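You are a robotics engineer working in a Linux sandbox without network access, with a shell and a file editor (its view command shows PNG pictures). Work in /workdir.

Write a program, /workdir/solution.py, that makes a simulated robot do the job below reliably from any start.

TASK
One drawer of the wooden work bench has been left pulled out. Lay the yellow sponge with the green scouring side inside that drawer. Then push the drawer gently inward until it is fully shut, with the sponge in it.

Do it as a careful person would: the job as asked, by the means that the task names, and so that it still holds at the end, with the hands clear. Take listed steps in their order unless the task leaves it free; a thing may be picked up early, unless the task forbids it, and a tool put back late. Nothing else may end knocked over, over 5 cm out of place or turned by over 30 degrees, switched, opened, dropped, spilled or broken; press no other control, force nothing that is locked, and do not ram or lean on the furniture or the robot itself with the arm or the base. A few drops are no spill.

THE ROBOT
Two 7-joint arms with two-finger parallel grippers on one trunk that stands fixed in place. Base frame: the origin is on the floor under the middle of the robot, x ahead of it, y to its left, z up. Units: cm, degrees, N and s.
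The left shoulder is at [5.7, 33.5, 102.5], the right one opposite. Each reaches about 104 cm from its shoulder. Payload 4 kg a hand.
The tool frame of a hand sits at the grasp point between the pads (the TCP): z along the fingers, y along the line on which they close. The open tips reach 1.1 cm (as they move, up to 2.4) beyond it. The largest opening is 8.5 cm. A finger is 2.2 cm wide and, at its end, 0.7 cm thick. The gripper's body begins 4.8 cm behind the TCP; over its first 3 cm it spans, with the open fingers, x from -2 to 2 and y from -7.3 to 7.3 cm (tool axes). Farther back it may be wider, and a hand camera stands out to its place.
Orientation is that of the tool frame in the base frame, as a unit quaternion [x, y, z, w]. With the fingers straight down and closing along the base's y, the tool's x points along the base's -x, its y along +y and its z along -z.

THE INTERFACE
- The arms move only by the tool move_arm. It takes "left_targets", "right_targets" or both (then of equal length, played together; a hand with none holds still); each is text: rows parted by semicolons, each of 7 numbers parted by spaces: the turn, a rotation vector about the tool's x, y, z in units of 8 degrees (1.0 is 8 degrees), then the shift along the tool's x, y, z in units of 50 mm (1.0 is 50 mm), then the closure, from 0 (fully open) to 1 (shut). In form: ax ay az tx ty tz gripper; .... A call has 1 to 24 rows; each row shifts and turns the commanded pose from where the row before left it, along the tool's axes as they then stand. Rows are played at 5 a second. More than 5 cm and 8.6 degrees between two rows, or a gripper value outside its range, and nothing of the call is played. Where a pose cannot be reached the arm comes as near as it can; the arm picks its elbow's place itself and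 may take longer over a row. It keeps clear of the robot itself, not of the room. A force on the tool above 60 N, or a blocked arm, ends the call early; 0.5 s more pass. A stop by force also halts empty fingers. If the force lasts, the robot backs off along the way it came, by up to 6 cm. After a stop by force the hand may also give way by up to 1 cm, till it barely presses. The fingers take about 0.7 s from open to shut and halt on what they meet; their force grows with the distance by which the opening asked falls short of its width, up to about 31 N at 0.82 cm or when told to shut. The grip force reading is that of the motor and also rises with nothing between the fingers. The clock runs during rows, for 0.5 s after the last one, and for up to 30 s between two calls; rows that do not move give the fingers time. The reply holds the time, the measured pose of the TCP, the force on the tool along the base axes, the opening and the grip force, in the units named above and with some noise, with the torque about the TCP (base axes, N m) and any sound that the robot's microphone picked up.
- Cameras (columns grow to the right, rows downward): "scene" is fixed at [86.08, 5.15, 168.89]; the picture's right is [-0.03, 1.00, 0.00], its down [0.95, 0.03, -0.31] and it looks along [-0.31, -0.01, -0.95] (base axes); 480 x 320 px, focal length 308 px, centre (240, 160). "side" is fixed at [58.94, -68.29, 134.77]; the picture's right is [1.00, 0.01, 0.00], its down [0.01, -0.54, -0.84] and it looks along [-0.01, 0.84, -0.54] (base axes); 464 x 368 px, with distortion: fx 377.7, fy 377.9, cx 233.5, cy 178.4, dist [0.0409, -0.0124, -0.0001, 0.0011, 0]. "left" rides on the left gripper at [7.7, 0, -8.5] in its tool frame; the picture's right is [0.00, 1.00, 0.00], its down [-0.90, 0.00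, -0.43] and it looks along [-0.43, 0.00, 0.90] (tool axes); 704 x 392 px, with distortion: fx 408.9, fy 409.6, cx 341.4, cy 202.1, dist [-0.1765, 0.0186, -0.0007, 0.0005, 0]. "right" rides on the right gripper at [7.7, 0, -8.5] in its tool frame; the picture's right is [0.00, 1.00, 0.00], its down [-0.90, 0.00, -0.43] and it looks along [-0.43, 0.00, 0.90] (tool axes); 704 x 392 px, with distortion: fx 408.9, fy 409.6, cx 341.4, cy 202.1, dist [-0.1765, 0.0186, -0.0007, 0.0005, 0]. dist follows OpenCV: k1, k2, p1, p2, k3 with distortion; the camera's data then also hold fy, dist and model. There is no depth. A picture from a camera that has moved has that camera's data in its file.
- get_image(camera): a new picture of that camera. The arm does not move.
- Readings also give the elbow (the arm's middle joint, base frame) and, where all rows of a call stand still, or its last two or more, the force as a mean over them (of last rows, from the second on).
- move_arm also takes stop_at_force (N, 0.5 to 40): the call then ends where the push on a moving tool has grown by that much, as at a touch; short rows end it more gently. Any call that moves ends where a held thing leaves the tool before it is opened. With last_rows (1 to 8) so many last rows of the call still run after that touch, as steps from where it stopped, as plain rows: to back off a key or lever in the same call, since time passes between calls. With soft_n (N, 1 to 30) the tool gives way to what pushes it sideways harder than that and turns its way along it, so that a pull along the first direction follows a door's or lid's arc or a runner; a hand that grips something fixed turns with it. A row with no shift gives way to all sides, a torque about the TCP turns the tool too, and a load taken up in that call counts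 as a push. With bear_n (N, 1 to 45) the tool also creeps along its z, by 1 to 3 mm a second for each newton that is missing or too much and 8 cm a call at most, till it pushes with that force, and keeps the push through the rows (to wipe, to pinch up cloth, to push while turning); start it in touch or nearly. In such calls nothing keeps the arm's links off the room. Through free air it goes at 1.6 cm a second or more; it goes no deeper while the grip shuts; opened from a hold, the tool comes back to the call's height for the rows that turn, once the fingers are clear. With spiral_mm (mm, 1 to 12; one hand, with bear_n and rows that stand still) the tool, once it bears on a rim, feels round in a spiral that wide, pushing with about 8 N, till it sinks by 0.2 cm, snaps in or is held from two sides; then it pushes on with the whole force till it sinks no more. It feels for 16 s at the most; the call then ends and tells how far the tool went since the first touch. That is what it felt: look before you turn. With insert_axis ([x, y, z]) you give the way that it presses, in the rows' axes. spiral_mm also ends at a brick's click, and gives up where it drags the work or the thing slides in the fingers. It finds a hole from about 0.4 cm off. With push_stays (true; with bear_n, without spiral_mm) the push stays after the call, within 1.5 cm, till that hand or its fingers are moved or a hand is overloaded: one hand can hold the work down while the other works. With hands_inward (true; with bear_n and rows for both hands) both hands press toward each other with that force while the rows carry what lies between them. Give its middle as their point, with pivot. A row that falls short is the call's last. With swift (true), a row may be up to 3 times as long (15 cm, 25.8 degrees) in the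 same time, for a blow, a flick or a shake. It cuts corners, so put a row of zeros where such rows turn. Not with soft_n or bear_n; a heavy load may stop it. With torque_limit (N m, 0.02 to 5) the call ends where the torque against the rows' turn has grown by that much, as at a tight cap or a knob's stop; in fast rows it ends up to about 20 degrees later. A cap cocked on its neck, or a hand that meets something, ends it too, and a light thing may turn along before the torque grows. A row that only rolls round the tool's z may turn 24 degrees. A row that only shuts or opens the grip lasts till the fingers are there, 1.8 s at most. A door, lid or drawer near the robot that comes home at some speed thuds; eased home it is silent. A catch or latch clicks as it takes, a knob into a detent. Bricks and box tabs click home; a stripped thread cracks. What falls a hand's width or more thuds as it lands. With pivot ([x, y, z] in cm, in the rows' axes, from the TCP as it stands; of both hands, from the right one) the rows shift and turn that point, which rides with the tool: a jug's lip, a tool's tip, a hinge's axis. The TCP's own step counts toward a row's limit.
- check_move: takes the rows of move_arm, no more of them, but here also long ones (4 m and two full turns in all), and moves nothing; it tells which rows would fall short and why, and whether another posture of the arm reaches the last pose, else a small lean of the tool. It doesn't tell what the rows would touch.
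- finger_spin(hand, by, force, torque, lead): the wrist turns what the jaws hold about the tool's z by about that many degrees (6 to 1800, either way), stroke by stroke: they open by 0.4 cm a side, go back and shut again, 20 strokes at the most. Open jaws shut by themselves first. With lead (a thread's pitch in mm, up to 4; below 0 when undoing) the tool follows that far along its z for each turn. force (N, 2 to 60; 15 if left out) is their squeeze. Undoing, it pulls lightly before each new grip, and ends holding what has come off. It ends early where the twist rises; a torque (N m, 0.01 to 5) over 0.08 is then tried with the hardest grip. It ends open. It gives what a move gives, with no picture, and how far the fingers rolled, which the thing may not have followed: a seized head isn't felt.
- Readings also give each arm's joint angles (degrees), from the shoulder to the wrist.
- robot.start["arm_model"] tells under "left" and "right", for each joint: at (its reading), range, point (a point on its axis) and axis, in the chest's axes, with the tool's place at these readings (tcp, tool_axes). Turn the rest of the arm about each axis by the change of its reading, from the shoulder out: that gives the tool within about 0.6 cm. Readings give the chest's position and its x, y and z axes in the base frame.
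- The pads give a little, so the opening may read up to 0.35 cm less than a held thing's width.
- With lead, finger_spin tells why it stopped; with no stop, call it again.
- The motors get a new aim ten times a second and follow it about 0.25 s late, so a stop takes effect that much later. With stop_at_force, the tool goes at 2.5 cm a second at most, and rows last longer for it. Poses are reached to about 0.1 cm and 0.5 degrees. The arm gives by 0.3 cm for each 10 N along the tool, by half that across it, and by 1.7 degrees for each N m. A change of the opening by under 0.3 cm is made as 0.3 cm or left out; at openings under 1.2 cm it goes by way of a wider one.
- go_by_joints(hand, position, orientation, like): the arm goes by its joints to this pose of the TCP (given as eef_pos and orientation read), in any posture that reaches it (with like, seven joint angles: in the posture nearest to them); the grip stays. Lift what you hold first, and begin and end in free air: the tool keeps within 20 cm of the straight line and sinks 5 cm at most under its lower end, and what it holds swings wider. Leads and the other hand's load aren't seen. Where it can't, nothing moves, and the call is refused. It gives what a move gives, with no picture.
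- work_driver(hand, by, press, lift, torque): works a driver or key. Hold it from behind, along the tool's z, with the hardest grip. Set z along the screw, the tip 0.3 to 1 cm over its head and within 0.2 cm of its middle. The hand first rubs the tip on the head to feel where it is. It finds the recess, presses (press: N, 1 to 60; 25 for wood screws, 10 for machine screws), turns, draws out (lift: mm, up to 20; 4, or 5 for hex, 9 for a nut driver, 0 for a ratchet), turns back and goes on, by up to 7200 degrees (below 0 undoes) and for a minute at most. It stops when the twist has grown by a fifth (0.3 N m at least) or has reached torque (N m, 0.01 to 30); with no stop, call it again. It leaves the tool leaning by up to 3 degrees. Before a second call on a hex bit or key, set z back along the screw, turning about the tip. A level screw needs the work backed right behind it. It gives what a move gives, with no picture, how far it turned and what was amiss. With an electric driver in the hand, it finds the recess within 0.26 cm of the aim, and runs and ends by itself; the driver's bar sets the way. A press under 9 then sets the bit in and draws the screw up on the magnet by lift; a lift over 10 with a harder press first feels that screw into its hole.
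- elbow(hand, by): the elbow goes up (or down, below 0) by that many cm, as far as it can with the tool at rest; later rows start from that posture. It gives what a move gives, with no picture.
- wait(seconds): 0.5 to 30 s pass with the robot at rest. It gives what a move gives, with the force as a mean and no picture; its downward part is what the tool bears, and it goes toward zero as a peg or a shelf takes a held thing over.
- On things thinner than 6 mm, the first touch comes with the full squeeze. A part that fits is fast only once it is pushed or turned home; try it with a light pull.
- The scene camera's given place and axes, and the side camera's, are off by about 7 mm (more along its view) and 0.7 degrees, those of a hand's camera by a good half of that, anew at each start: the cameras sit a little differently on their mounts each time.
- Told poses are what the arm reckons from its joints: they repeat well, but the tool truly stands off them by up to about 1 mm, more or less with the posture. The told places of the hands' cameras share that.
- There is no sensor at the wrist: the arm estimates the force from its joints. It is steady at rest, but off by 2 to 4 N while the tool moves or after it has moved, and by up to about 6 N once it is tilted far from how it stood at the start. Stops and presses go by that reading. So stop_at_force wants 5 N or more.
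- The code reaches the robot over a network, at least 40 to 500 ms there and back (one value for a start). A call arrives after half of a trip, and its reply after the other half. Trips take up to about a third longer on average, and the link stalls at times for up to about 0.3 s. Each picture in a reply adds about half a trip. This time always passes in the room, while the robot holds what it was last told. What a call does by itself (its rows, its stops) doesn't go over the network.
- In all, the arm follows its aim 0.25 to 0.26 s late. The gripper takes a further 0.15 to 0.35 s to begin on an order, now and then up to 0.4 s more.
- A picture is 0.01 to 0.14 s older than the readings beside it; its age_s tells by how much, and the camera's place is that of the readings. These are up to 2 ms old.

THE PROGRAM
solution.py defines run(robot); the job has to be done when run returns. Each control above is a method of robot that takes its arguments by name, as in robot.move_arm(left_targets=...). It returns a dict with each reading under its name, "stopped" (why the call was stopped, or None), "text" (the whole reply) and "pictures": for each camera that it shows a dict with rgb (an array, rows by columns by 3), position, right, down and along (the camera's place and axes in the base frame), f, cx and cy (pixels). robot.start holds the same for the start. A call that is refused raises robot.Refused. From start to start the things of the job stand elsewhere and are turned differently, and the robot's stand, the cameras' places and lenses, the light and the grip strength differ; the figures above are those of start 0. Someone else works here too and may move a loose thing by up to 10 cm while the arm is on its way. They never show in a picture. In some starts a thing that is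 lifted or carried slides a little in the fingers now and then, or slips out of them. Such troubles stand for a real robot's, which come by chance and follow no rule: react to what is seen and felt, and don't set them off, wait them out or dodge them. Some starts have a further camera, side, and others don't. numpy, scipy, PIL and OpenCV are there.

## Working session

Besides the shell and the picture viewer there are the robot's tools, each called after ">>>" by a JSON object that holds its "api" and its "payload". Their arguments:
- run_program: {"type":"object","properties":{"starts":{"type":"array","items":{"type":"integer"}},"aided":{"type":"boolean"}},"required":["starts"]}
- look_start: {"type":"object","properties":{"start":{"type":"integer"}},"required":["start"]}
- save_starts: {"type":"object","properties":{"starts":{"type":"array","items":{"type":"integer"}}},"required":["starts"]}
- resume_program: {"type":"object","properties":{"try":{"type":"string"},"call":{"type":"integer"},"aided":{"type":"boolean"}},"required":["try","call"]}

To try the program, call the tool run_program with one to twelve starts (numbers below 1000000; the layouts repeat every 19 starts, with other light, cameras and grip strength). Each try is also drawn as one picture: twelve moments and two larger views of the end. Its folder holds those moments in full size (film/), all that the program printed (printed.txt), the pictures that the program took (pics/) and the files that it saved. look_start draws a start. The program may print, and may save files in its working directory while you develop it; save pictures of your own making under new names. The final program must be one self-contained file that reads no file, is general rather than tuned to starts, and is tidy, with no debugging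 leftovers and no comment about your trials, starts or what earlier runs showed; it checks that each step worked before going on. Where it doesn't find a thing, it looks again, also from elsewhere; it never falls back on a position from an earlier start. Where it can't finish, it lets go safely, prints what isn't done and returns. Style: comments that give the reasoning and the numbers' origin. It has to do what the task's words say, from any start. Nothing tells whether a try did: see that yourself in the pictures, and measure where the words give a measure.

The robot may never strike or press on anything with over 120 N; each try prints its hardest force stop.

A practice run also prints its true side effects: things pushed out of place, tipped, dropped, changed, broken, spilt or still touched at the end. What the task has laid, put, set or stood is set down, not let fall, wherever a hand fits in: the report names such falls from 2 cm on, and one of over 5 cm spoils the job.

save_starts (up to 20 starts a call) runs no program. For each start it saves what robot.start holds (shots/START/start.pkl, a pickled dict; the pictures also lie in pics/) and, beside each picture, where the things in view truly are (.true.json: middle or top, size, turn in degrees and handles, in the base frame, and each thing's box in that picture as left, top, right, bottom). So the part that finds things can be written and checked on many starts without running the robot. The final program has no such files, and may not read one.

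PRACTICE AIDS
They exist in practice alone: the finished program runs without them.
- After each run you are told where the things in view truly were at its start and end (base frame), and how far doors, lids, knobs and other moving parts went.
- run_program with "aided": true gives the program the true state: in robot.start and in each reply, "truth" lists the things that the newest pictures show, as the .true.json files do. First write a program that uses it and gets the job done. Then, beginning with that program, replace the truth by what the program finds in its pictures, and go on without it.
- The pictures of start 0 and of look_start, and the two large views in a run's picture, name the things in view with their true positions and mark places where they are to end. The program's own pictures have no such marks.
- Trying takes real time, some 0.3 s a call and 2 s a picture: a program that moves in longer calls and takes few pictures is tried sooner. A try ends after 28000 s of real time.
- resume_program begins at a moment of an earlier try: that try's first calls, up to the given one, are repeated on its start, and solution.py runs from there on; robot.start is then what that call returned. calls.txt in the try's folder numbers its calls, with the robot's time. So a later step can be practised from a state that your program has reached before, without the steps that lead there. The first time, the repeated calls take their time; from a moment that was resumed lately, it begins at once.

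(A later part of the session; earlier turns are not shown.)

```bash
    for quarter, flip, lean in itertools.product(range(4), (0, 180), (15, 25, 33, 40, 50)):
        outward = sponge.yaw + 90 * quarter
        if direction(outward) @ unit(shift) > -0.6:
            continue
        opening = half[1 - quarter % 2]                 # half of that edge's length
        axes = hand_axes(outward + flip, -lean if flip else lean)
        touch = (sponge.centre + (half[quarter % 2] - 0.8) * direction(outward)
                 + (half[2] - 0.5) * UP)
        corner = [-FINGER_HALF if flip else FINGER_HALF, 0.0, tip_reach(opening)]
        path = carried_along(make_pose(touch - axes @ corner, axes), sponge.centre,
                             np.outer(share, shift), share * turn)
        whole = np.concatenate([[backed_off(path[0], HOVER)], path, [shifted(path[-1], 4 * UP)]])
        cost = arm.strain(whole).max() + abs(lean - 30) / 20 + flip / 360
        if np.isfinite(cost) and hand_is_clear(whole, heights, 1.5, opening, with_tips=False).all():
            found.append((cost, path, opening))
    for _, path, opening in sorted(found, key=lambda entry: entry[0]):
        yield path, opening


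class Push:
    """The poses in which the side of the shut fingertips bears on the middle of the handle.

    At the end the hand leans back by 30 degrees, which keeps it 2 cm off the top's edge;
    at the start it may have to stand straighter, for the robot's trunk.
    """

    def __init__(self, bench, turn, flip, first_lean):
        self.bench, self.turn, self.flip, self.first_lean = bench, turn, flip, first_lean

    def pose(self, front):
        """The pose for the drawer's face at that u."""
        lean = np.interp(front, [self.bench.front, -6.0], [self.first_lean, 30.0])
        axes = hand_axes(self.bench.yaw + self.turn + self.flip, -lean if self.flip else lean)
        # The bar lies 1.2 cm up from the tips; a turned hand meets it sooner, with an edge.
        bar = [(FINGER_HALF + HANDLE_RADIUS) * (1 if self.flip else -1), 0.0, tip_reach(0.0) - 1.2]
        u = front - HANDLE_OUT - 1.0 * abs(np.sin(np.radians(self.turn)))
        return make_pose(self.bench.to_base([u, 0.0, HANDLE_Z]) - axes @ bar, axes)

    def path(self, first, last):
        return np.array([self.pose(front) for front in np.linspace(first, last, 14)])

    def front_at(self, pose):
        """Where the drawer's face is when the hand, near the end, bears on the handle so."""
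        shut = self.pose(SHUT_FRONT)
        bar = (self.bench.to_base([SHUT_FRONT - HANDLE_OUT, 0.0, HANDLE_Z]) - shut[:3, 3]) @ shut[:3, :3]
        return self.bench.to_local(riding_points(pose, bar[None])[0])[0] + HANDLE_OUT


def push_options(arm, bench):
    """The pushes that this arm might make, best first."""
    found = []
    for turn, flip, first_lean in itertools.product((0, 15, -15, 30, -30), (0, 180), (30, 18, 6)):
        push = Push(bench, turn, flip, first_lean)
        path = push.path(bench.front - 3.0, SHUT_FRONT + 2.0)
        cost = (arm.strain(np.concatenate([[shifted(path[0], 12 * UP)], path])).max()
                + abs(turn) / 20 + flip / 150 + (30 - first_lean) / 30)
        if np.isfinite(cost):
            found.append((cost, push))
    return [push for _, push in sorted(found, key=lambda entry: entry[0])]


E
cat > src/5_job.py <<'E'
# ------------------------------------------------------------------------------ the job

SURE = 0.8                  # the sponge in full view overlaps its model by 0.85 or more, a can by 0.75 at most
GUARD = 9.0                 # N; well above the 4 N by which the force reading wanders in a move


class Job:
    def __init__(self, robot):
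        self.robot = robot
        self.arms = [Arm(robot, "left"), Arm(robot, "right")]
        self.arm = None                 # the one at work; the other is parked
        self.fixed_cameras = [name for name in robot.start["pictures"]
                              if name not in ("left", "right")]
        self.views = [View(name, picture) for name, picture in robot.start["pictures"].items()]
        self.wood_colours = {}
        self.bench = self.heights = None
        self.way_back = None            # while the sponge is held: the poses since the grasp
        self.laid = False

    # --- looking

    def classify(self, view):
        """A camera's cast is measured in distant pictures and kept for its close-ups."""
        if view.camera not in self.wood_colours or view.origin[2] > SAFE_Z:
            colour = view.wood_colour(self.bench)
            if colour is not None:
                self.wood_colours[view.camera] = colour
        view.classify(self.wood_colours.get(view.camera, View.WOOD))

    def picture(self, camera):
        view = View(camera, self.robot.get_image(camera=camera)["pictures"][camera])
        if self.bench is not None:
            self.classify(view)
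        return view

    def park(self, arm):
        """Draws the hand in before its own shoulder, within the room that the arm took anyway."""
        place = [arm.shoulder[0] + 24.0, arm.shoulder[1] + 9.0 * arm.outward, SAFE_Z + 3.0]
        if np.linalg.norm(arm.position - place) > 3.0:
            for heading in (0, -30, 30):
                path = arm.route(make_pose(place, hand_axes(heading * arm.outward)), self.heights)
                if path is not None and arm.follow(path):
                    return

    def use(self, arm):
        if arm is not self.arm:
            self.park(self.other(arm))
            self.arm = arm

    def other(self, arm):
        return self.arms[arm is self.arms[0]]

    def look_at(self, target, turn=0.0, spread=50.0):
        """A hand camera's picture of the target, from the robot's side; None if out of reach."""
        for arm in (self.arm, self.other(self.arm)):
            for pose in viewpoints(arm, target, self.bench.yaw + turn, spread):
                self.use(arm)
                path = arm.route(pose, self.heights)
                if path is not None:
                    arm.follow(path)
                    return self.picture(arm.side)
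        return None

    def look_at_drawer(self, turn=0.0):
        return self.look_at(self.bench.to_base([self.bench.front + 11.0, 0.0, DRAWER_RIM_Z]),
                            turn, spread=24.0)

    def set_bench(self, bench):
        self.bench = bench
        for view in self.views:
            self.classify(view)
        self.heights = Heights(bench, self.views)

    def find_drawer(self):
        """Roughly from the pictures at hand, then exactly from above it."""
        for turn in (0.0, 25.0, -25.0):
            # The side camera looks too flatly for a plan view.
            guesses = guess_benches([view for view in self.views if view.camera != "side"])
            self.set_bench(max((fit_bench(guess, self.views) for guess in guesses[:4]),
                               key=lambda result: result[1])[0])
            self.use(self.arm or self.first_arm())
            view = self.look_at_drawer(turn)
            if view is not None:
                self.views.append(view)
                bench, _ = fit_bench(self.bench, self.views)
                bench, share = fit_bench(bench, [view], rough=False)
                if share > 0.3:
                    self.set_bench(bench)
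                    print(f"The drawer stands {SHUT_FRONT - bench.front:.1f} cm out.")
                    return
            for arm in self.arms:
                self.park(arm)
            self.views += [self.picture(camera) for camera in self.fixed_cameras]
        raise Unfinished("the open drawer was not found")

    def first_arm(self):
        """The arm that has the easier grasp, or else the shorter way."""
        rough = self.rough_sponges(self.views)
        if not rough:
            return min(self.arms, key=lambda arm: np.linalg.norm(self.bench.origin - arm.shoulder))
        return min(self.arms, key=lambda arm: min(grasp_options(arm, rough[0], None)[1].min(), 5.0)
                   + np.linalg.norm(rough[0].centre - arm.shoulder) / 10)

    def rough_sponges(self, views):
        """The likeliest places of the sponge in these pictures."""
        found = sorted((entry for view in views for entry in find_sponges(view, self.bench)),
                       key=lambda entry: -entry[0])
        places = []
        for overlap, sponge in found:
            if overlap > 0.45 and all(np.linalg.norm(sponge.centre - place.centre) > 12.0
                                      for place in places):
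                places.append(sponge)
        return places[:2]

    def sponge_in(self, view):
        found = find_sponges(view, self.bench)
        return found[0][1] if found and found[0][0] > SURE else None

    def places_to_search(self, expected):
        """Yields (target, turn): first where the sponge should be, at last all along the bench."""
        if expected is not None:
            yield expected, 0.0
        fixed = [self.picture(camera) for camera in self.fixed_cameras]
        for turn in (0.0, 40.0, -40.0):
            for sponge in self.rough_sponges(fixed):
                yield sponge.centre, turn
        yield self.bench.to_base([self.bench.front / 2, 0.0, DRAWER_FLOOR_Z]), 0.0
        for turn, v in itertools.product((0.0, 35.0), (0.0, -35.0, -70.0, 30.0, 65.0)):
            yield self.bench.to_base([18.0, v, TOP_Z]), turn

    def find_sponge(self, expected):
        """Returns the sponge as a hand camera shows it, and maps what stands around it."""
        self.arm.set_opening(FULL_OPENING)
        for target, turn in self.places_to_search(expected):
            view = self.look_at(target, turn)
            glimpses = self.rough_sponges([view]) if view else []
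            if glimpses and np.linalg.norm(glimpses[0].centre - target) > 8.0:
                view = self.look_at(glimpses[0].centre, turn) or view
            sponge = self.sponge_in(view) if glimpses else None
            if sponge is not None:
                self.views.append(view)
                self.heights = Heights(self.bench, self.views, sponge, view)
                return sponge
        raise Unfinished("the sponge was not found on the bench or in the drawer")

    def look_again(self, sponge, poses):
        """The sponge as seen from just above it, and the poses moved along with it."""
        seen = self.sponge_in(self.picture(self.arm.side))
        if seen is None or (seen.rest, seen.support) != (sponge.rest, sponge.support):
            return None, None
        turn = (seen.yaw - sponge.yaw + 90) % 180 - 90
        return seen, carried_along(poses, sponge.centre, seen.centre - sponge.centre, turn)

    # --- the sponge

    def hover_for_grasp(self, arm, sponge):
        """Brings the hand above the best grasp from which the drawer can be reached; returns it."""
        poses, costs = grasp_options(arm, sponge, self.heights)
        for grasp in poses[ranked(costs, 12)]:
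            if next(carry_paths(arm, sponge, grasp, self.heights), None) is not None:
                self.use(arm)
                path = arm.route(backed_off(grasp, HOVER), self.heights, onward=[grasp])
                if path is not None and arm.follow(path):
                    return grasp
        return None

    def holds_sponge(self):
        """Whether the camera shows the sponge's colours between the pads."""
        view = self.picture(self.arm.side)
        between = options((-0.5, 0.5), (-1.2, 0.0, 1.2), (0.3, 1.3)).T
        colours, _ = view.sample(view.green + view.yellow, riding_points(self.arm.pose, between))
        return colours.mean() > 0.6

    def let_go(self):
        self.arm.set_opening(FULL_OPENING)
        self.way_back = None
        self.arm.go(shifted(self.arm.pose, max(TOP_Z + 8.0 - self.arm.position[2], 4.0) * UP), 8.0)

    def fetch(self, sponge, grasp):
        """From above the grasp: takes the sponge and lays it down. Returns where it should now be."""
        arm = self.arm
        seen, grasp = self.look_again(sponge, grasp)
        if seen is None or np.linalg.norm(seen.centre - sponge.centre) > 2.5:
            print("The sponge is no longer where it was.")
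            return seen and seen.centre
        way_in = line(backed_off(grasp, HOVER), grasp)
        plans = itertools.islice(carry_paths(arm, seen, grasp, self.heights), 6)
        carry, down = next((plan for plan in plans if arm.can_follow(
            np.concatenate([way_in, plan[0], [plan[1]]]))), (None, None))
        if carry is None or not hand_is_clear(way_in, self.heights, LEAST_MARGIN).all():
            return seen.centre
        arrived = arm.follow(way_in, 2.5, stop_at_force=GUARD)
        view = self.picture(arm.side)
        if not arrived or sponge_matcher(view, seen.centre)(seen.centre, seen.axes) < 0.5:
            print("The fingers are not around the sponge.")
            arm.go(way_in[0], 6.0)
            return seen.centre
        arm.set_opening(SQUEEZED)
        self.way_back = [grasp]
        above_floor = shifted(down, LIFT * UP)
        for path, speed in ((line(grasp, carry[0]), 5.0), (carry, 9.0),
                            (line(carry[-1], above_floor), 7.0)):
            arrived = arm.follow(path, speed)
            done = np.argmin(np.linalg.norm(path[:, :3, 3] - arm.position, axis=1))
            self.way_back += list(path[:done + 1])
            if not self.holds_sponge():
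                print("The sponge is not in the fingers.")
                self.let_go()
                return arm.position * [1, 1, 0] + TOP_Z * UP
            if not arrived:
                self.put_back()
                return seen.centre
        # 1 mm deeper than it was taken up, so that it rests before the fingers open.
        arm.go(shifted(down, -0.1 * UP), 2.0, stop_at_force=6.0)
        self.laid = self.holds_sponge()
        self.let_go()
        return down[:3, 3]

    def put_back(self):
        """Returns a held sponge along the way it came."""
        self.arm.follow(np.array(self.way_back[:0:-1] or self.way_back), 6.0)
        self.arm.go(self.way_back[0], 2.0, stop_at_force=6.0)
        self.let_go()

    def slide(self, arm, sponge):
        """Draws the sponge to where it can be grasped, or over onto its face. Returns the goal."""
        for shift, turn in slide_goals(arm, sponge, self.heights):
            for path, opening in itertools.islice(
                    slide_paths(arm, sponge, shift, turn, self.heights), 2):
                self.use(arm)
                approach = arm.route(backed_off(path[0], HOVER), self.heights, onward=path)
                if approach is None or not arm.follow(approach):
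                    continue
                seen, path = self.look_again(sponge, path)
                if seen is None or np.linalg.norm(seen.centre - sponge.centre) > 2.0:
                    print("The sponge is no longer where it was.")
                    return (seen or sponge).centre
                print(f"Sliding the sponge by {np.linalg.norm(shift):.0f} cm.")
                arm.set_opening(opening)
                above = shifted(path[0], 2.0 * UP)
                if arm.follow(np.array([above, path[0]]), 2.5, stop_at_force=GUARD):
                    arm.follow(path, 2.5, stop_at_force=GUARD)
                arm.go(shifted(arm.pose, 4.0 * UP), 6.0)
                return sponge.centre + shift
        return None

    def lay_sponge(self):
        expected = None
        for _ in range(12):
            sponge = self.find_sponge(expected)
            inside = sponge.support == DRAWER_FLOOR_Z
            if inside and sponge.flat and self.laid:
                break
            self.laid = False
            arms = (self.arm, self.other(self.arm))
            grasps = (self.hover_for_grasp(arm, sponge) for arm in arms if sponge.flat)
            grasp = next((pose for pose in grasps if pose is not None), None)
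            if grasp is not None:
                expected = self.fetch(sponge, grasp)
            elif inside and sponge.flat:
                break       # it slipped in and lies flat where no hand fits
            else:
                slides = (self.slide(arm, sponge) for arm in arms)
                expected = next((place for place in slides if place is not None), None)
                if expected is None:
                    raise Unfinished("no hand can get at the sponge")
        else:
            raise Unfinished("the sponge could not be laid in the drawer")
        self.laid = True
        print("The sponge lies in the drawer.")

    # --- the drawer

    def reach_handle(self):
        """Brings the shut fingers to 3 cm before the handle and returns the push to make."""
        first = self.bench.front - 3.0
        for arm in (self.arm, self.other(self.arm)):
            for push in push_options(arm, self.bench)[:12]:
                self.use(arm)
                above = shifted(push.pose(first), 12.0 * UP)
                way_down = line(above, push.pose(first))
                path = arm.route(above, self.heights, onward=np.concatenate(
                    [way_down, push.path(first, SHUT_FRONT + 1.0)]))
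                if path is not None and arm.follow(path):
                    arm.set_opening(0.0)
                    if arm.follow(way_down, 2.5, stop_at_force=GUARD):
                        return push
                    arm.go(above, 6.0)
        raise Unfinished("no hand can get at the drawer's handle")

    def shut_drawer(self):
        push = self.reach_handle()
        arm = self.arm
        arm.follow(push.path(self.bench.front - 3.0, SHUT_FRONT - 2.5), 2.5)
        for _ in range(8):
            before = push.front_at(arm.pose)
            arm.go(shifted(arm.pose, 2.0 * self.bench.inward), 0.8, stop_at_force=10.0)
            front = push.front_at(arm.pose)
            print("push", round(front, 2), arm.force, arm.stopped)
            if front - before < 0.15:
                break
        arm.go(shifted(arm.pose, -8.0 * self.bench.inward), 4.0)
        arm.go(shifted(arm.pose, 12.0 * UP))
        arm.set_opening(FULL_OPENING)
        self.look_at(self.bench.to_base([-3.0, 0.0, HANDLE_Z]))


def run(robot):
    job = Job(robot)
    job.find_drawer()
    job.lay_sponge()
    job.shut_drawer()
E
python3 - <<'E'
p='/workdir/src/1_head.py'; s=open(p).read()
s=s.replace("import Rotation\n","import Rotation, Slerp\n"); open(p,'w').write(s)
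p='/workdir/src/2_see.py'; s=open(p).read()
s=s.replace("def fit_bench(bench, views):","def fit_bench(bench, views, rough=True):")
s=s.replace("for reach in (4.0, 2.0, 0.8):","for reach in (4.0, 2.0, 0.8) if rough else (0.8,):")
open(p,'w').write(s)
E
cat > dev/hooks.py <<'E'


# ======== development hooks
import pickle, time
_run=run
def run(robot):
    T={'t':0,'n':0,'truth':{}}
    def note(r):
        T['t']=r.get('t',T['t'])
        for t in r.get('truth') or []: T['truth'][t['name']]=t
    note(robot.start)
    def log(*a): print(f"  [{T['t']:.0f}s #{T['n']}]",*a)
    class R:
        start=robot.start; Refused=robot.Refused
        def __getattr__(s,k):
            f=getattr(robot,k)
            def g(**kw):
                r=f(**kw); T['n']+=1; note(r)
                if k=='check_move' and 'short' in r['text']: log('check:',r['text'][:170])
                if k=='move_arm':
                    sd='left' if 'left_targets' in kw else 'right'
                    extra=[l for l in r['text'].split('\n') if not l.startswith(('t:','left_','right_','chest','left joints','right joints','stopped'))]
                    log(sd[0],r[sd+'_eef_pos'],'q',[round(x) for x in r[sd+'_joint angles']],'F',r[sd+'_ft_force'],'w',r[sd+'_grip_width'],r[sd+'_grasp_force'],(r['stopped'] or '')[:90],*extra)
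                return r
            return g
    G=globals()
    def wrap(name,show):
        f=G[name]
        def g(*a,**k):
            t0=time.process_time(); r=f(*a,**k); show(r,time.process_time()-t0,*a); return r
        G[name]=g
    wrap('fit_bench',lambda r,dt,b,v: log('bench',len(v),r[0].numbers.round(1),round(r[1],2)))
    wrap('find_sponges',lambda r,dt,v,b: log('sponges',v.camera,[(round(float(o),2),s.centre.round(1).tolist(),round(s.yaw%180),s.rest) for o,s in r[:2]],f'{dt:.1f}s',T['truth'].get('sponge',{}).get('centre','')))
    hi=Heights.__init__; maps=[]
    def hinit(s,*a):
        hi(s,*a); maps.append(s.z.astype('f2'))
        if len(a)>2:
            im=np.uint8(np.clip((s.z-60)*6,0,255))[30:,60:380]; cv2.imwrite(f'map_{T["n"]:03d}.png',cv2.applyColorMap(im,cv2.COLORMAP_JET))
    Heights.__init__=hinit
    hs=Job.holds_sponge
    def h2(s):
        r=hs(s); log('holds',r,T['truth'].get('sponge',{}).get('centre','')); return r
    Job.holds_sponge=h2
    fe=Job.fetch
    def f2(s,sp,g):
        log('grasp',s.arm.side,g[:3,3].round(1),Rotation.from_matrix(g[:3,:3]).as_euler('ZXY',degrees=True).round(0),np.round(s.arm.posture(g))); return fe(s,sp,g)
    Job.fetch=f2
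    _run(R())
E
cat > build.sh <<'E'
#!/bin/sh
cd /workdir; cat src/[1-5]_*.py > solution.py
[ "$1" = dev ] && cat dev/hooks.py >> solution.py
python3 -c "import ast;ast.parse(open('/workdir/solution.py').read())"
E
chmod +x build.sh; ./build.sh dev; python3 dev/t_see.py 12 3 7
```

```text
 12 g [ 0. -1.  0.  0.] fit [0.4 0.6 1.  0.2] 0.54 1.9s | scene 0.92 green  d1.2 y-0 F0.48 | side 0.93 green  d0.6 y2 F0.66 3.5s
  3 g [ 0. -1.  0.  0.] fit [ 0.  -0.2 -0.6 -0.4] 0.50 2.0s | scene 0.91 green  d1.8 y-1 F0.72 | side 0.89 green  d1.5 y1 F0.72 3.5s
  7 g [-0.  1. -3.  0.] fit [ 0.2  0.8  0.  -0.1] 0.58 1.7s | scene 0.89 green  d1.2 y-1 F0.74 | side 0.91 green  d0.2 y-2 F0.70 2.8s
```

>>> {"api": "run_program", "payload": {"starts": [13], "aided": true}}

```text
start 13: the program ran to its end; ended at 107 s after 50 calls; force stops 0; side effects: none; picture: runs/007_start13/film.png
truly, at the start (base frame, cm): sponge middle [80.5, 4.0, 79.6]; inside of the left bench drawer top [63.0, 16.0, 65.7], turned 0.0 degrees; left bench drawer middle [64.4, 16.0, 67.2], slid to 25.0 (shut 0.0, open 32.0)
truly, at the end (base frame, cm): sponge middle [83.5, 16.8, 67.3]; left bench drawer middle [89.4, 16.0, 67.2], slid to 0.0 (shut 0.0, open 32.0)
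truly, parts that move: left bench drawer slides from 0 (shut) to 320 (open) mm: 250 at the start, -0 to 250 on the way, 0 at the end
[74s #36] l [48.33, 16.33, 69.12] q [7, 57, -30, 125, 122, 39, 39] F [-13.6, -1.5, 0.8] w 0.0 15.3 
  [79s #37] l [60.08, 16.3, 68.68] q [6, 59, -24, 110, 121, 32, 49] F [-15.1, -0.4, -0.4] w 0.0 15.3 
  [80s #38] l [62.01, 16.29, 68.65] q [7, 60, -22, 106, 118, 29, 53] F [-14.8, -0.1, -1.0] w 0.0 15.2 
  [84s #39] l [63.9, 16.27, 68.65] q [8, 60, -20, 102, 114, 26, 57] F [-14.3, -0.7, -0.5] w 0.0 14.9 
push 0.44 [-14.3  -0.7  -0.5] None
  [87s #40] l [65.95, 16.27, 68.67] q [8, 60, -18, 99, 109, 23, 62] F [-15.8, -2.4, 0.4] w 0.0 15.1 
push 2.49 [-15.8  -2.4   0.4] None
  [90s #41] l [66.49, 16.24, 68.3] q [9, 61, -17, 97, 106, 22, 65] F [-3.0, -1.9, -0.5] w 0.0 20.2 stopped in row 9 (left hand): the force on the tool changed by as much as was asked; the c
push 3.03 [-3.  -1.9 -0.5] stopped in row 9 (left hand): the force on the tool changed by as much as was asked; the commanded pose now lies on the row's line, as far along as the tool got
  [92s #42] l [66.66, 16.07, 67.97] q [9, 61, -17, 96, 104, 21, 67] F [-2.5, -2.2, -0.5] w 0.0 15.1 stopped in row 7 (left hand): the force on the tool changed by as much as was asked; the c
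push 3.2 [-2.5 -2.2 -0.5] stopped in row 7 (left hand): the force on the tool changed by as much as was asked; the commanded pose now lies on the row's line, as far along as the tool got
  [94s #43] l [66.85, 16.06, 67.63] q [10, 62, -16, 95, 102, 21, 69] F [-1.7, -2.3, -0.6] w 0.0 15.7 stopped in row 7 (left hand): the force on the tool changed by as much as was asked; the c
push 3.39 [-1.7 -2.3 -0.6] stopped in row 7 (left hand): the force on the tool changed by as much as was asked; the commanded pose now lies on the row's line, as far along as the tool got
  [96s #44] l [66.93, 15.99, 67.46] q [10, 62, -16, 95, 102, 21, 69] F [-2.5, -2.0, -1.0] w 0.0 15.2 stopped in row 6 (left hand): the force on the tool changed by as much as was asked; the c
push 3.47 [-2.5 -2.  -1. ] stopped in row 6 (left hand): the force on the tool changed by as much as was asked; the commanded pose now lies on the row's line, as far along as the tool got
  [99s #45] l [59.03, 16.03, 67.67] q [7, 60, -24, 110, 121, 32, 48] F [0.6, -1.2, -0.1] w 0.0 19.9 
  [101s #46] l [58.93, 15.98, 79.68] q [10, 42, -20, 111, 88, 23, 77] F [0.3, -1.2, 0.1] w 0.0 20.4 
  [103s #47] l [58.93, 15.98, 79.65] q [10, 42, -20, 111, 88, 23, 77] F [0.3, -1.3, 0.2] w 8.52 0.0 
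  [106s #49] l [53.2, 16.33, 102.94] q [-11, 38, -58, 73, 32, 86, 136] F [1.3, -2.1, -1.8] w 8.52 0.1
```

```bash
cd /workdir && ls && ls runs && cat build.sh && cat src/1_head.py && cat src/2_see.py
```

```text
build.sh
dev
pics
runs
shots
solution.py
src
start0
002_start0
003_start0
004_start0
007_start13
#!/bin/sh
cd /workdir; cat src/[1-5]_*.py > solution.py
[ "$1" = dev ] && cat dev/hooks.py >> solution.py
python3 -c "import ast;ast.parse(open('/workdir/solution.py').read())"
"""Lay the sponge in the work bench's open drawer, then push the drawer shut.

The bench and its drawer are found by fitting their outline to the border between
wood and everything else, the sponge by fitting a green and yellow block. Whatever
is not seen to be bare wood counts as an obstacle. A sponge that lies too far out,
or too close to other things, is first slid into the open with the fingertips.
It is then carried low over the bench and set down on the drawer's floor, and the
drawer is eased home by its handle until the hand feels the stop.

Units are cm, degrees and N. The bench frame has its origin on the floor under the
top's front edge, in line with the drawer's middle: u runs into the bench, v along
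the edge to the left.
"""
import itertools

import cv2
import numpy as np
from scipy import ndimage, optimize
from scipy.spatial.transform import Rotation, Slerp

UP = np.array([0.0, 0.0, 1.0])

# The furniture's sizes, triangulated with a hand camera; the heights of the top and
# of the drawer's floor were taken by touch. Where it stands is found at every run.
TOP_Z, TOP_UNDERSIDE_Z = 78.0, 74.0
DRAWER_FLOOR_Z, DRAWER_RIM_Z = 65.7, 72.2
PANEL_Z = (64.5, 73.5)      # lower and upper edge of the drawer's front panel
PANEL_HALF, BOX_HALF, INSIDE_HALF = 21.5, 21.0, 19.7
FRONT_WALL = 3.0            # the panel and the box's front wall together
SHUT_FRONT = 2.0            # a shut drawer's face lies this far behind the top's edge
HANDLE_Z, HANDLE_OUT, HANDLE_HALF, HANDLE_RADIUS = 69.0, 3.2, 6.0, 0.55
SHELF_U, SHELF_Z = 2.5, 21.0        # front edge of the wooden shelf under the bench
TALLEST = 21.0              # the gas cans with their caps; unseen places count as this tall

SPONGE_SIZE = np.array([9.0, 6.0, 3.2])
SCOURER = 0.7               # thickness of the green layer


class Unfinished(Exception):
    """A step cannot be completed; the text tells why."""


def turn_z(degrees):
    return Rotation.from_euler("z", degrees, degrees=True).as_matrix()


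def direction(degrees):
    return np.array([np.cos(np.radians(degrees)), np.sin(np.radians(degrees)), 0.0])


def azimuth(vector):
    return np.degrees(np.arctan2(vector[1], vector[0]))


def unit(vectors):
    return vectors / np.linalg.norm(vectors, axis=-1, keepdims=True)


def grid(us, vs, z):
    """Points (u, v, z), indexed by u and then v."""
    u, v = np.meshgrid(us, vs, indexing="ij")
    return np.stack([u, v, np.full(u.shape, float(z))], -1)


def disc(radius):
    steps = np.arange(-int(radius), int(radius) + 1)
    return (np.hypot(*np.meshgrid(steps, steps)) <= radius).astype(np.uint8)


def ramp(values, low, high):
    """A soft threshold: 0 up to low, 1 from high on."""
    return np.clip((values - low) / (high - low), 0.0, 1.0)


def refine(score, start, steps):
    """The arguments near start that maximise score; steps sets the scale of the search."""
    start, steps = np.asarray(start, float), np.asarray(steps, float)
    simplex = np.vstack([np.zeros(len(start)), np.eye(len(start))])
    best = optimize.minimize(
        lambda x: -score(start + x * steps), simplex[0], method="Nelder-Mead",
        options={"initial_simplex": simplex, "xatol": 0.03, "fatol": 1e-3, "maxfev": 250})
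    return start + best.x * steps, -best.fun


# ----------------------------------------------------------------------------- pictures

class View:
    """One picture with its camera's geometry and its colours as log ratios.

    The ratios log(R/G) and log(G/B) stay the same in shade, and a colour cast only
    shifts them. Typical values: floor and arms (0.05, 0.07), wood (0.20, 0.29),
    yellow foam (0.15, 0.75), green scourer (-0.50, 0.42).
    """

    WOOD = np.array([0.20, 0.29], np.float32)

    def __init__(self, camera, picture):
        self.camera = camera
        self.on_hand = camera in ("left", "right")
        self.origin = np.asarray(picture["position"], float)
        self.axes = np.array([picture["right"], picture["down"], picture["along"]], float)
        self.focal = np.array([picture["f"], picture.get("fy", picture["f"])])
        self.centre = np.array([picture["cx"], picture["cy"]])
        self.distortion = picture.get("dist", np.zeros(5))
        # The offset keeps the grain of nearly black pixels from passing for colour.
        rgb = cv2.GaussianBlur(np.asarray(picture["rgb"], np.float32), (0, 0), 1.0) + 4.0
        self.size = np.array(rgb.shape[1::-1])
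        self.brightness = rgb[..., 1]
        self.ratios = np.log(rgb[..., :2] / rgb[..., 1:])
        self.warmth = self.ratios.sum(-1)
        self.green = self.yellow = self.wood = None

    def project(self, points):
        """Pixels of points in the base frame, and whether each is in the picture."""
        local = (np.asarray(points) - self.origin) @ self.axes.T
        depth = np.maximum(local[..., 2], 0.5)
        x, y = local[..., 0] / depth, local[..., 1] / depth
        r2 = np.minimum(x * x + y * y, 2.2)     # the lens polynomial folds back beyond
        k1, k2, p1, p2, k3 = self.distortion
        gain = 1 + r2 * (k1 + r2 * (k2 + r2 * k3))
        bent = np.stack([x * gain + 2 * p1 * x * y + p2 * (r2 + 2 * x * x),
                         y * gain + 2 * p2 * x * y + p1 * (r2 + 2 * y * y)], -1)
        pixels = bent * self.focal + self.centre
        inside = ((pixels >= 0) & (pixels <= self.size - 1)).all(-1)
        return pixels, inside & (r2 < 2.2) & (local[..., 2] > 0.5)

    def sample(self, image, points):
        """The image's values where the points show (0 outside), and which of them show."""
        pixels, inside = self.project(points)
        values = ndimage.map_coordinates(
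            image, [pixels[..., 1], pixels[..., 0]], order=1, output=np.float32)
        return values * inside, inside

    def pixels_per_cm(self, point):
        return self.focal[0] / np.linalg.norm(point - self.origin)

    def woodiness(self):
        """+1 for wood and -1 for grey, split by Otsu's rule; needs no knowledge of the bench."""
        levels = np.uint8(255 * ramp(self.warmth, -0.2, 0.8))
        level = cv2.threshold(levels, 0, 255, cv2.THRESH_OTSU)[0]
        split = level / 255 - 0.2
        if levels[levels >= level].mean() - levels[levels <= level].mean() < 0.2 * 255:
            split = 0.3         # only one of the two shows: halfway between their typical values
        return 2 * ramp(self.warmth, split - 0.15, split + 0.15) - 1

    def wood_colour(self, bench):
        """The bench's ratios in this picture, or None if too little of it shows."""
        points = bench.to_base(np.concatenate([
            grid(np.arange(1, 35), np.arange(-45, 45), TOP_Z).reshape(-1, 3),
            grid(np.arange(-15, -2), np.arange(-17, 18), DRAWER_FLOOR_Z).reshape(-1, 3)]))
        pixels, inside = self.project(points)
        columns, rows = np.round(pixels[inside]).astype(int).T
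        # An arm in front of the bench is grey, and the median ignores what stands on it.
        ratios = self.ratios[rows, columns][self.woodiness()[rows, columns] > 0]
        return np.median(ratios, axis=0) if len(ratios) > 300 else None

    def classify(self, wood_colour):
        """Sorts the pixels into green, yellow and wood, with the camera's cast removed."""
        a, b = np.moveaxis(self.ratios - wood_colour + self.WOOD, -1, 0)
        # Grey and wood lie on the line b = 1.45 a; both of the sponge's colours well above it.
        above = b - 1.45 * a
        sponge = ramp(above, 0.20, 0.34) * ramp(b, 0.06, 0.16)
        self.green = np.float32(sponge * ramp(a, 0.02, -0.10))
        self.yellow = np.float32(sponge - self.green)
        # Sheen pales the wood toward grey; dark cans that mirror it fail on brightness.
        wood = (np.abs(above) < 0.16) & (a + b > 0.26) & (a + b < 0.95)
        if wood.any():
            wood &= self.brightness > 0.42 * np.median(self.brightness[wood])
        self.wood = wood.astype(np.uint8)


# -------------------------------------------------------------------------------- bench

class Bench:
    """The bench, given by its drawer's face: that face's middle (x, y) and its u, front."""

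    def __init__(self, x, y, yaw, front):
        self.numbers = np.array([x, y, yaw, front], float)
        self.yaw, self.front = yaw, front
        self.axes = turn_z(yaw)
        self.inward = self.axes[:, 0]
        self.origin = np.array([x, y, 0.0]) - front * self.inward

    def to_base(self, points):
        return np.asarray(points, float) @ self.axes.T + self.origin

    def to_local(self, points):
        return (np.asarray(points, float) - self.origin) @ self.axes

    def outline(self, view):
        """Points on the wooden outline as that camera sees it, with outward directions.

        Of a face turned to the camera the lower edge borders on the background,
        of one turned away the upper edge.
        """
        u, v, _ = self.to_local(view.origin)
        edges = [((self.front, -PANEL_HALF), (self.front, PANEL_HALF), (-1, 0),
                  PANEL_Z[0] if u < self.front else PANEL_Z[1])]
        for side in (-1, 1):
            edges.append(((self.front + 2, side * BOX_HALF), (self.front + 10, side * BOX_HALF),
                          (0, side), PANEL_Z[0] if side * v > BOX_HALF else DRAWER_RIM_Z))
            edges.append(((0, side * (BOX_HALF + 3)), (0, side * 42), (-1, 0),
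                          TOP_UNDERSIDE_Z if u < 0 else TOP_Z))
            if u < 0:   # the shelf shows; left out, its edge would be taken for the top's
                edges.append(((SHELF_U, side * 20), (SHELF_U, side * 38), (-1, 0), SHELF_Z))
        points = [np.linspace((*start, z), (*end, z), 30) for start, end, _, z in edges]
        outward = [np.tile((*out, 0.0), (30, 1)) for _, _, out, _ in edges]
        return self.to_base(np.concatenate(points)), np.concatenate(outward) @ self.axes.T


def guess_benches(views):
    """Rough poses, best first: a wooden rectangle that juts from a wooden edge over grey floor."""
    xs, ys = np.arange(-40.0, 161.0), np.arange(-140.0, 141.0)
    plan = np.zeros((len(xs), len(ys)), np.float32)
    for view in views:
        plan += view.sample(view.woodiness(), grid(xs, ys, DRAWER_RIM_Z))[0]
    plan = np.clip(plan, -1, 1)
    half = 46
    cells = grid(np.arange(-half, half + 1), np.arange(-half, half + 1), 0)
    found = []
    for yaw, front in itertools.product(np.arange(-105, 106, 3), (-11, -17, -23, -29)):
        u, v, _ = np.moveaxis(cells @ turn_z(yaw), -1, 0)
        v = np.abs(v)
        # Close to the bench its lower shelf shows beside the drawer, so that part is left out.
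        parts = [(1.0, (u > front) & (u < 0) & (v < BOX_HALF)),
                 (0.7, (u > 1) & (u < 12) & (v < 42)),
                 (-1.0, (u > front - 10) & (u < front - 1) & (v < 28)),
                 (-0.7, (u > front - 1) & (u < front / 2) & (v > BOX_HALF + 1) & (v < 31))]
        template = sum(weight * part / part.sum() for weight, part in parts)
        match = cv2.matchTemplate(plan, np.float32(template), cv2.TM_CCORR)
        _, score, _, (column, row) = cv2.minMaxLoc(match)
        x, y, _ = np.array([xs[row + half], ys[column + half], 0]) + front * direction(yaw)
        found.append((score, Bench(x, y, yaw, front)))
    found.sort(key=lambda entry: -entry[0])
    return [bench for _, bench in found[:8]]


def fit_bench(bench, views, rough=True):
    """Moves the outline onto the step from wood to grey. Returns the bench and the share that fits."""
    images = [view.woodiness() for view in views]
    # A hand camera is nearer and better placed than the fixed ones, so it counts for more.
    weights = [1.0 if view.on_hand else 0.3 for view in views]

    def contrast(numbers, reach):
        total = seen = 0.0
        offsets = np.array([-1.0, -0.4, 0.4, 1.0])[:, None, None] * reach
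        for view, image, weight in zip(views, images, weights):
            points, outward = Bench(*numbers).outline(view)
            values, inside = view.sample(image, points + offsets * outward)
            inside = inside.all(0)
            total += weight * ((values[:2].sum(0) - values[2:].sum(0)) / 4)[inside].sum()
            seen += weight * inside.sum()
        return total, seen

    numbers = bench.numbers
    for reach in (4.0, 2.0, 0.8) if rough else (0.8,):
        if reach > 1:   # the pull-out has false optima, so all of its range is tried
            numbers = max(([*numbers[:3], front] for front in np.arange(-31.0, -7.0)),
                          key=lambda n: contrast(n, 2.0)[0])
        numbers, _ = refine(lambda n: contrast(n, reach)[0], numbers, [reach / 2] * 4)
    total, seen = contrast(numbers, 1.5)
    return Bench(*numbers), total / max(seen, 1.0)


# ------------------------------------------------------------------------------- sponge

class Sponge:
    """A sponge at rest on a level support. Its own x is its length, its z the green side."""

    RESTS = {"green up": np.eye(3),
             "yellow up": Rotation.from_euler("x", 180, degrees=True).as_matrix(),
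             "on its edge": Rotation.from_euler("x", 90, degrees=True).as_matrix(),
             "on its end": Rotation.from_euler("y", 90, degrees=True).as_matrix()}

    def __init__(self, x, y, yaw, support, rest):
        self.yaw, self.support, self.rest = yaw, support, rest
        self.extent = np.abs(self.RESTS[rest]) @ SPONGE_SIZE    # along yaw, across it, upward
        self.centre = np.array([x, y, support + self.extent[2] / 2])
        self.axes = turn_z(yaw) @ self.RESTS[rest]
        self.flat = rest in ("green up", "yellow up")

    def moved(self, shift, turn=0.0):
        x, y = self.centre[:2] + shift[:2]
        return Sponge(x, y, self.yaw + turn, self.support, self.rest)


def sponge_layers():
    """Outline points of the foam and of the scourer in the sponge's own axes."""
    a, b, c = SPONGE_SIZE / 2
    cut = 0.35                  # the corners are rounded
    ring = [(sx * x, sy * y) for sx in (-1, 1) for sy in (-1, 1)
            for x, y in ((a, b - cut), (a - cut, b), (0, b), (a, 0))]
    return np.array([[(x, y, z) for x, y in ring for z in levels]
                     for levels in ((-c, c - SCOURER), (c - SCOURER, c))])


SPONGE_LAYERS = sponge_layers()


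def draw_sponge(view, centre, axes, scale=1.0):
    """The sponge as that camera would show it, at a scale: 1 for yellow, 2 for green, 3 around it."""
    pixels = (view.project(centre + SPONGE_LAYERS @ axes.T)[0] + 0.5) * scale - 0.5
    pixels = np.clip(pixels, -3000, 3000)
    whole = pixels.reshape(-1, 2)
    border = whole.mean(0) + 1.3 * (whole - whole.mean(0))
    shapes = [(border, 3), (pixels[0], 1), (pixels[1], 2)]
    if (view.origin - centre) @ axes[:, 2] < SPONGE_SIZE[2] / 2 - SCOURER:
        shapes[1:] = shapes[:0:-1]      # seen from the yellow side, the foam is in front
    labels = np.zeros(np.round(view.size[::-1] * scale).astype(int), np.uint8)
    for points, label in shapes:
        hull = cv2.convexHull(np.round(points * 16).astype(np.int32))
        cv2.fillConvexPoly(labels, hull, label, shift=4)
    return labels


def sponge_matcher(view, near):
    """A function of (centre, axes): the overlap, 0 to 1, of a sponge there with the picture."""
    scale = min(1.0, 12.0 / view.pixels_per_cm(near))       # 12 px a cm are plenty
    size = tuple(np.round(view.size * scale).astype(int))
    green, yellow = (cv2.resize(image, size, interpolation=cv2.INTER_AREA)
                     for image in (view.green, view.yellow))

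    def overlap(centre, axes):
        if view.project(centre + SPONGE_LAYERS @ axes.T)[1].mean() < 0.4:
            return 0.0
        labels = draw_sponge(view, centre, axes, scale)
        x, y, width, height = cv2.boundingRect(labels)
        box = np.s_[y:y + height, x:x + width]
        labels = labels[box].ravel()
        greens, yellows = (np.bincount(labels, image[box].ravel(), 4) for image in (green, yellow))
        area = np.bincount(labels, minlength=4)
        return (yellows[1] + greens[2]) / (area[1] + area[2] + greens[3] + yellows[3] + 1)

    return overlap


def sponge_spots(view, bench):
    """Places on the top and in the drawer that show a sponge-sized patch of its colours."""
    cell = 0.5
    inner, outer = disc(3 / cell), disc(8 / cell)
    spots = []
    for support, us, vs in ((TOP_Z, (-6, 55), (-115, 115)),
                            (DRAWER_FLOOR_Z, (bench.front, 12), (-BOX_HALF, BOX_HALF))):
        points = bench.to_base(grid(np.arange(*us, cell), np.arange(*vs, cell), support + 2))
        plan = view.sample(view.green + view.yellow, points)[0]
        filled = cv2.filter2D(plan, -1, inner / inner.sum(), borderType=cv2.BORDER_CONSTANT)
        around = cv2.filter2D(plan, -1, outer / outer.sum(), borderType=cv2.BORDER_CONSTANT)
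        patch = filled - 0.7 * around
        peaks = (patch == ndimage.maximum_filter(patch, int(6 / cell))) & (patch > 0.25)
        for point, strength in zip(points[peaks], patch[peaks]):
            # The line of sight either meets the top or passes its edge into the drawer.
            share = (view.origin[2] - TOP_Z) / (view.origin[2] - point[2])
            crossing = view.origin + share * (point - view.origin)
            if (bench.to_local(crossing)[0] > 0) == (support == TOP_Z):
                spots.append((strength, point, support))
    spots.sort(key=lambda spot: -spot[0])
    return [spot[1:] for spot in spots[:6]]


def find_sponges(view, bench):
    """What might be the sponge in a picture, as (overlap, Sponge), best first."""
    found = []
    for point, support in sponge_spots(view, bench):
        overlap = sponge_matcher(view, point)
        for rest in Sponge.RESTS:
            def score(numbers):
                sponge = Sponge(*numbers, support, rest)
                return overlap(sponge.centre, sponge.axes)

            # Slide along the line of sight to the height of this rest's middle.
            height = Sponge(0, 0, 0, support, rest).centre[2]
            sight = point - view.origin
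            x, y, _ = point + sight * (height - point[2]) / sight[2]
            yaws = range(0, 180 if rest.endswith("up") else 360, 20)
            starts = sorted(([x, y, yaw] for yaw in yaws), key=score, reverse=True)
            if score(starts[0]) < 0.3:
                continue
            # From a rough place the best yaw may be a false one, so its cross is tried as well.
            numbers, _ = max((refine(score, np.add(starts[0], [0, 0, turn]), [1.5, 1.5, 15.0])
                              for turn in (0, 60, -60)), key=lambda result: result[1])
            numbers, best = refine(score, numbers, [-0.4, -0.4, -4.0])
            found.append((best, Sponge(*numbers, support, rest)))
    return sorted(found, key=lambda entry: -entry[0])


# ---------------------------------------------------------------------------- obstacles

class Heights:
    """For every place, the height from which on it is known to be free.

    A line of sight that ends on bare wood crosses only air, and things stand on
    their feet, so all above such a point is free as well. The sponge is left out;
    it is the one that close_view shows.
    """

    CELL = 0.5
    US, VS = np.arange(-45.0, 60.0, CELL), np.arange(-120.0, 120.0, CELL)

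    def __init__(self, bench, views, sponge=None, close_view=None):
        self.bench = bench
        self.widened = {}
        cells = grid(self.US, self.VS, TOP_Z)
        u, v = cells[..., 0], np.abs(cells[..., 1])
        self.z = np.where(u > -5, PANEL_Z[1], 0.0)      # handles stand out under the edge
        self.z[(u > bench.front - 4) & (v < PANEL_HALF)] = PANEL_Z[1]
        self.z[(u > bench.front + 2) & (v < PANEL_HALF)] = DRAWER_RIM_Z
        self.z[(u > bench.front + FRONT_WALL) & (v < INSIDE_HALF)] = DRAWER_FLOOR_Z
        self.z[u >= 0] = TOP_Z
        # The very edge cannot be told from the floor behind it, and nothing could stand there.
        top = u >= 3.5
        self.z[top] += self.carve(bench.to_base(cells[top]), views, sponge, close_view)

    def carve(self, points, views, sponge, close_view):
        """How high above the top each of its points may be covered."""
        covered = np.full(len(points), TALLEST)
        behind_sponge = np.zeros(len(points), bool)
        for view in views:
            scale = view.pixels_per_cm(self.bench.to_base([15, 0, TOP_Z]))
            if view.on_hand:
                scale = view.focal[0] * -view.axes[2, 2] / (view.origin[2] - TOP_Z)
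            outline = np.zeros_like(view.wood)
            if view is close_view:
                outline = draw_sponge(view, sponge.centre, sponge.axes) % 3
                outline = cv2.dilate(np.uint8(outline > 0), disc(0.6 * scale))
                behind_sponge = view.sample(outline, points)[0] > 0.5
            # Specks of either kind go; the rest shrinks by what the camera's place may be off.
            bare = cv2.morphologyEx(view.wood, cv2.MORPH_OPEN, disc(0.3 * scale)) | outline
            bare = cv2.morphologyEx(bare, cv2.MORPH_CLOSE, disc(0.6 * scale))
            doubt = (0.4 if view.on_hand else 3.0) * scale
            bare = np.uint8(cv2.distanceTransform(bare, cv2.DIST_L2, 3) > doubt)
            for height in (0.0, 1.5, 3.0, 4.5, 7.0, 10.0, 14.0, 18.0):
                open_cells = np.flatnonzero(covered > height)
                image = bare if height > SPONGE_SIZE[2] else bare & (1 - outline)
                seen = view.sample(image, points[open_cells] + height * UP)[0] > 0.5
                covered[open_cells[seen]] = height
        if sponge is not None:
            under = np.abs((points - sponge.centre) @ turn_z(sponge.yaw))[:, :2]
            covered[(under < sponge.extent[:2] / 2 + 0.5).all(1)] = 0.0
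            covered[behind_sponge & (covered < 5)] = 0.0
        return covered

    def gap(self, points, margin):
        """How far points stand above the highest thing within margin of them."""
        if margin not in self.widened:
            self.widened[margin] = cv2.dilate(self.z, disc(margin / self.CELL))
        local = self.bench.to_local(points)
        rows, columns = (
            np.clip((local[..., k] - axis[0]) / self.CELL + 0.5, 0, len(axis) - 1).astype(int)
            for k, axis in enumerate((self.US, self.VS)))
        return local[..., 2] - self.widened[margin][rows, columns]
```

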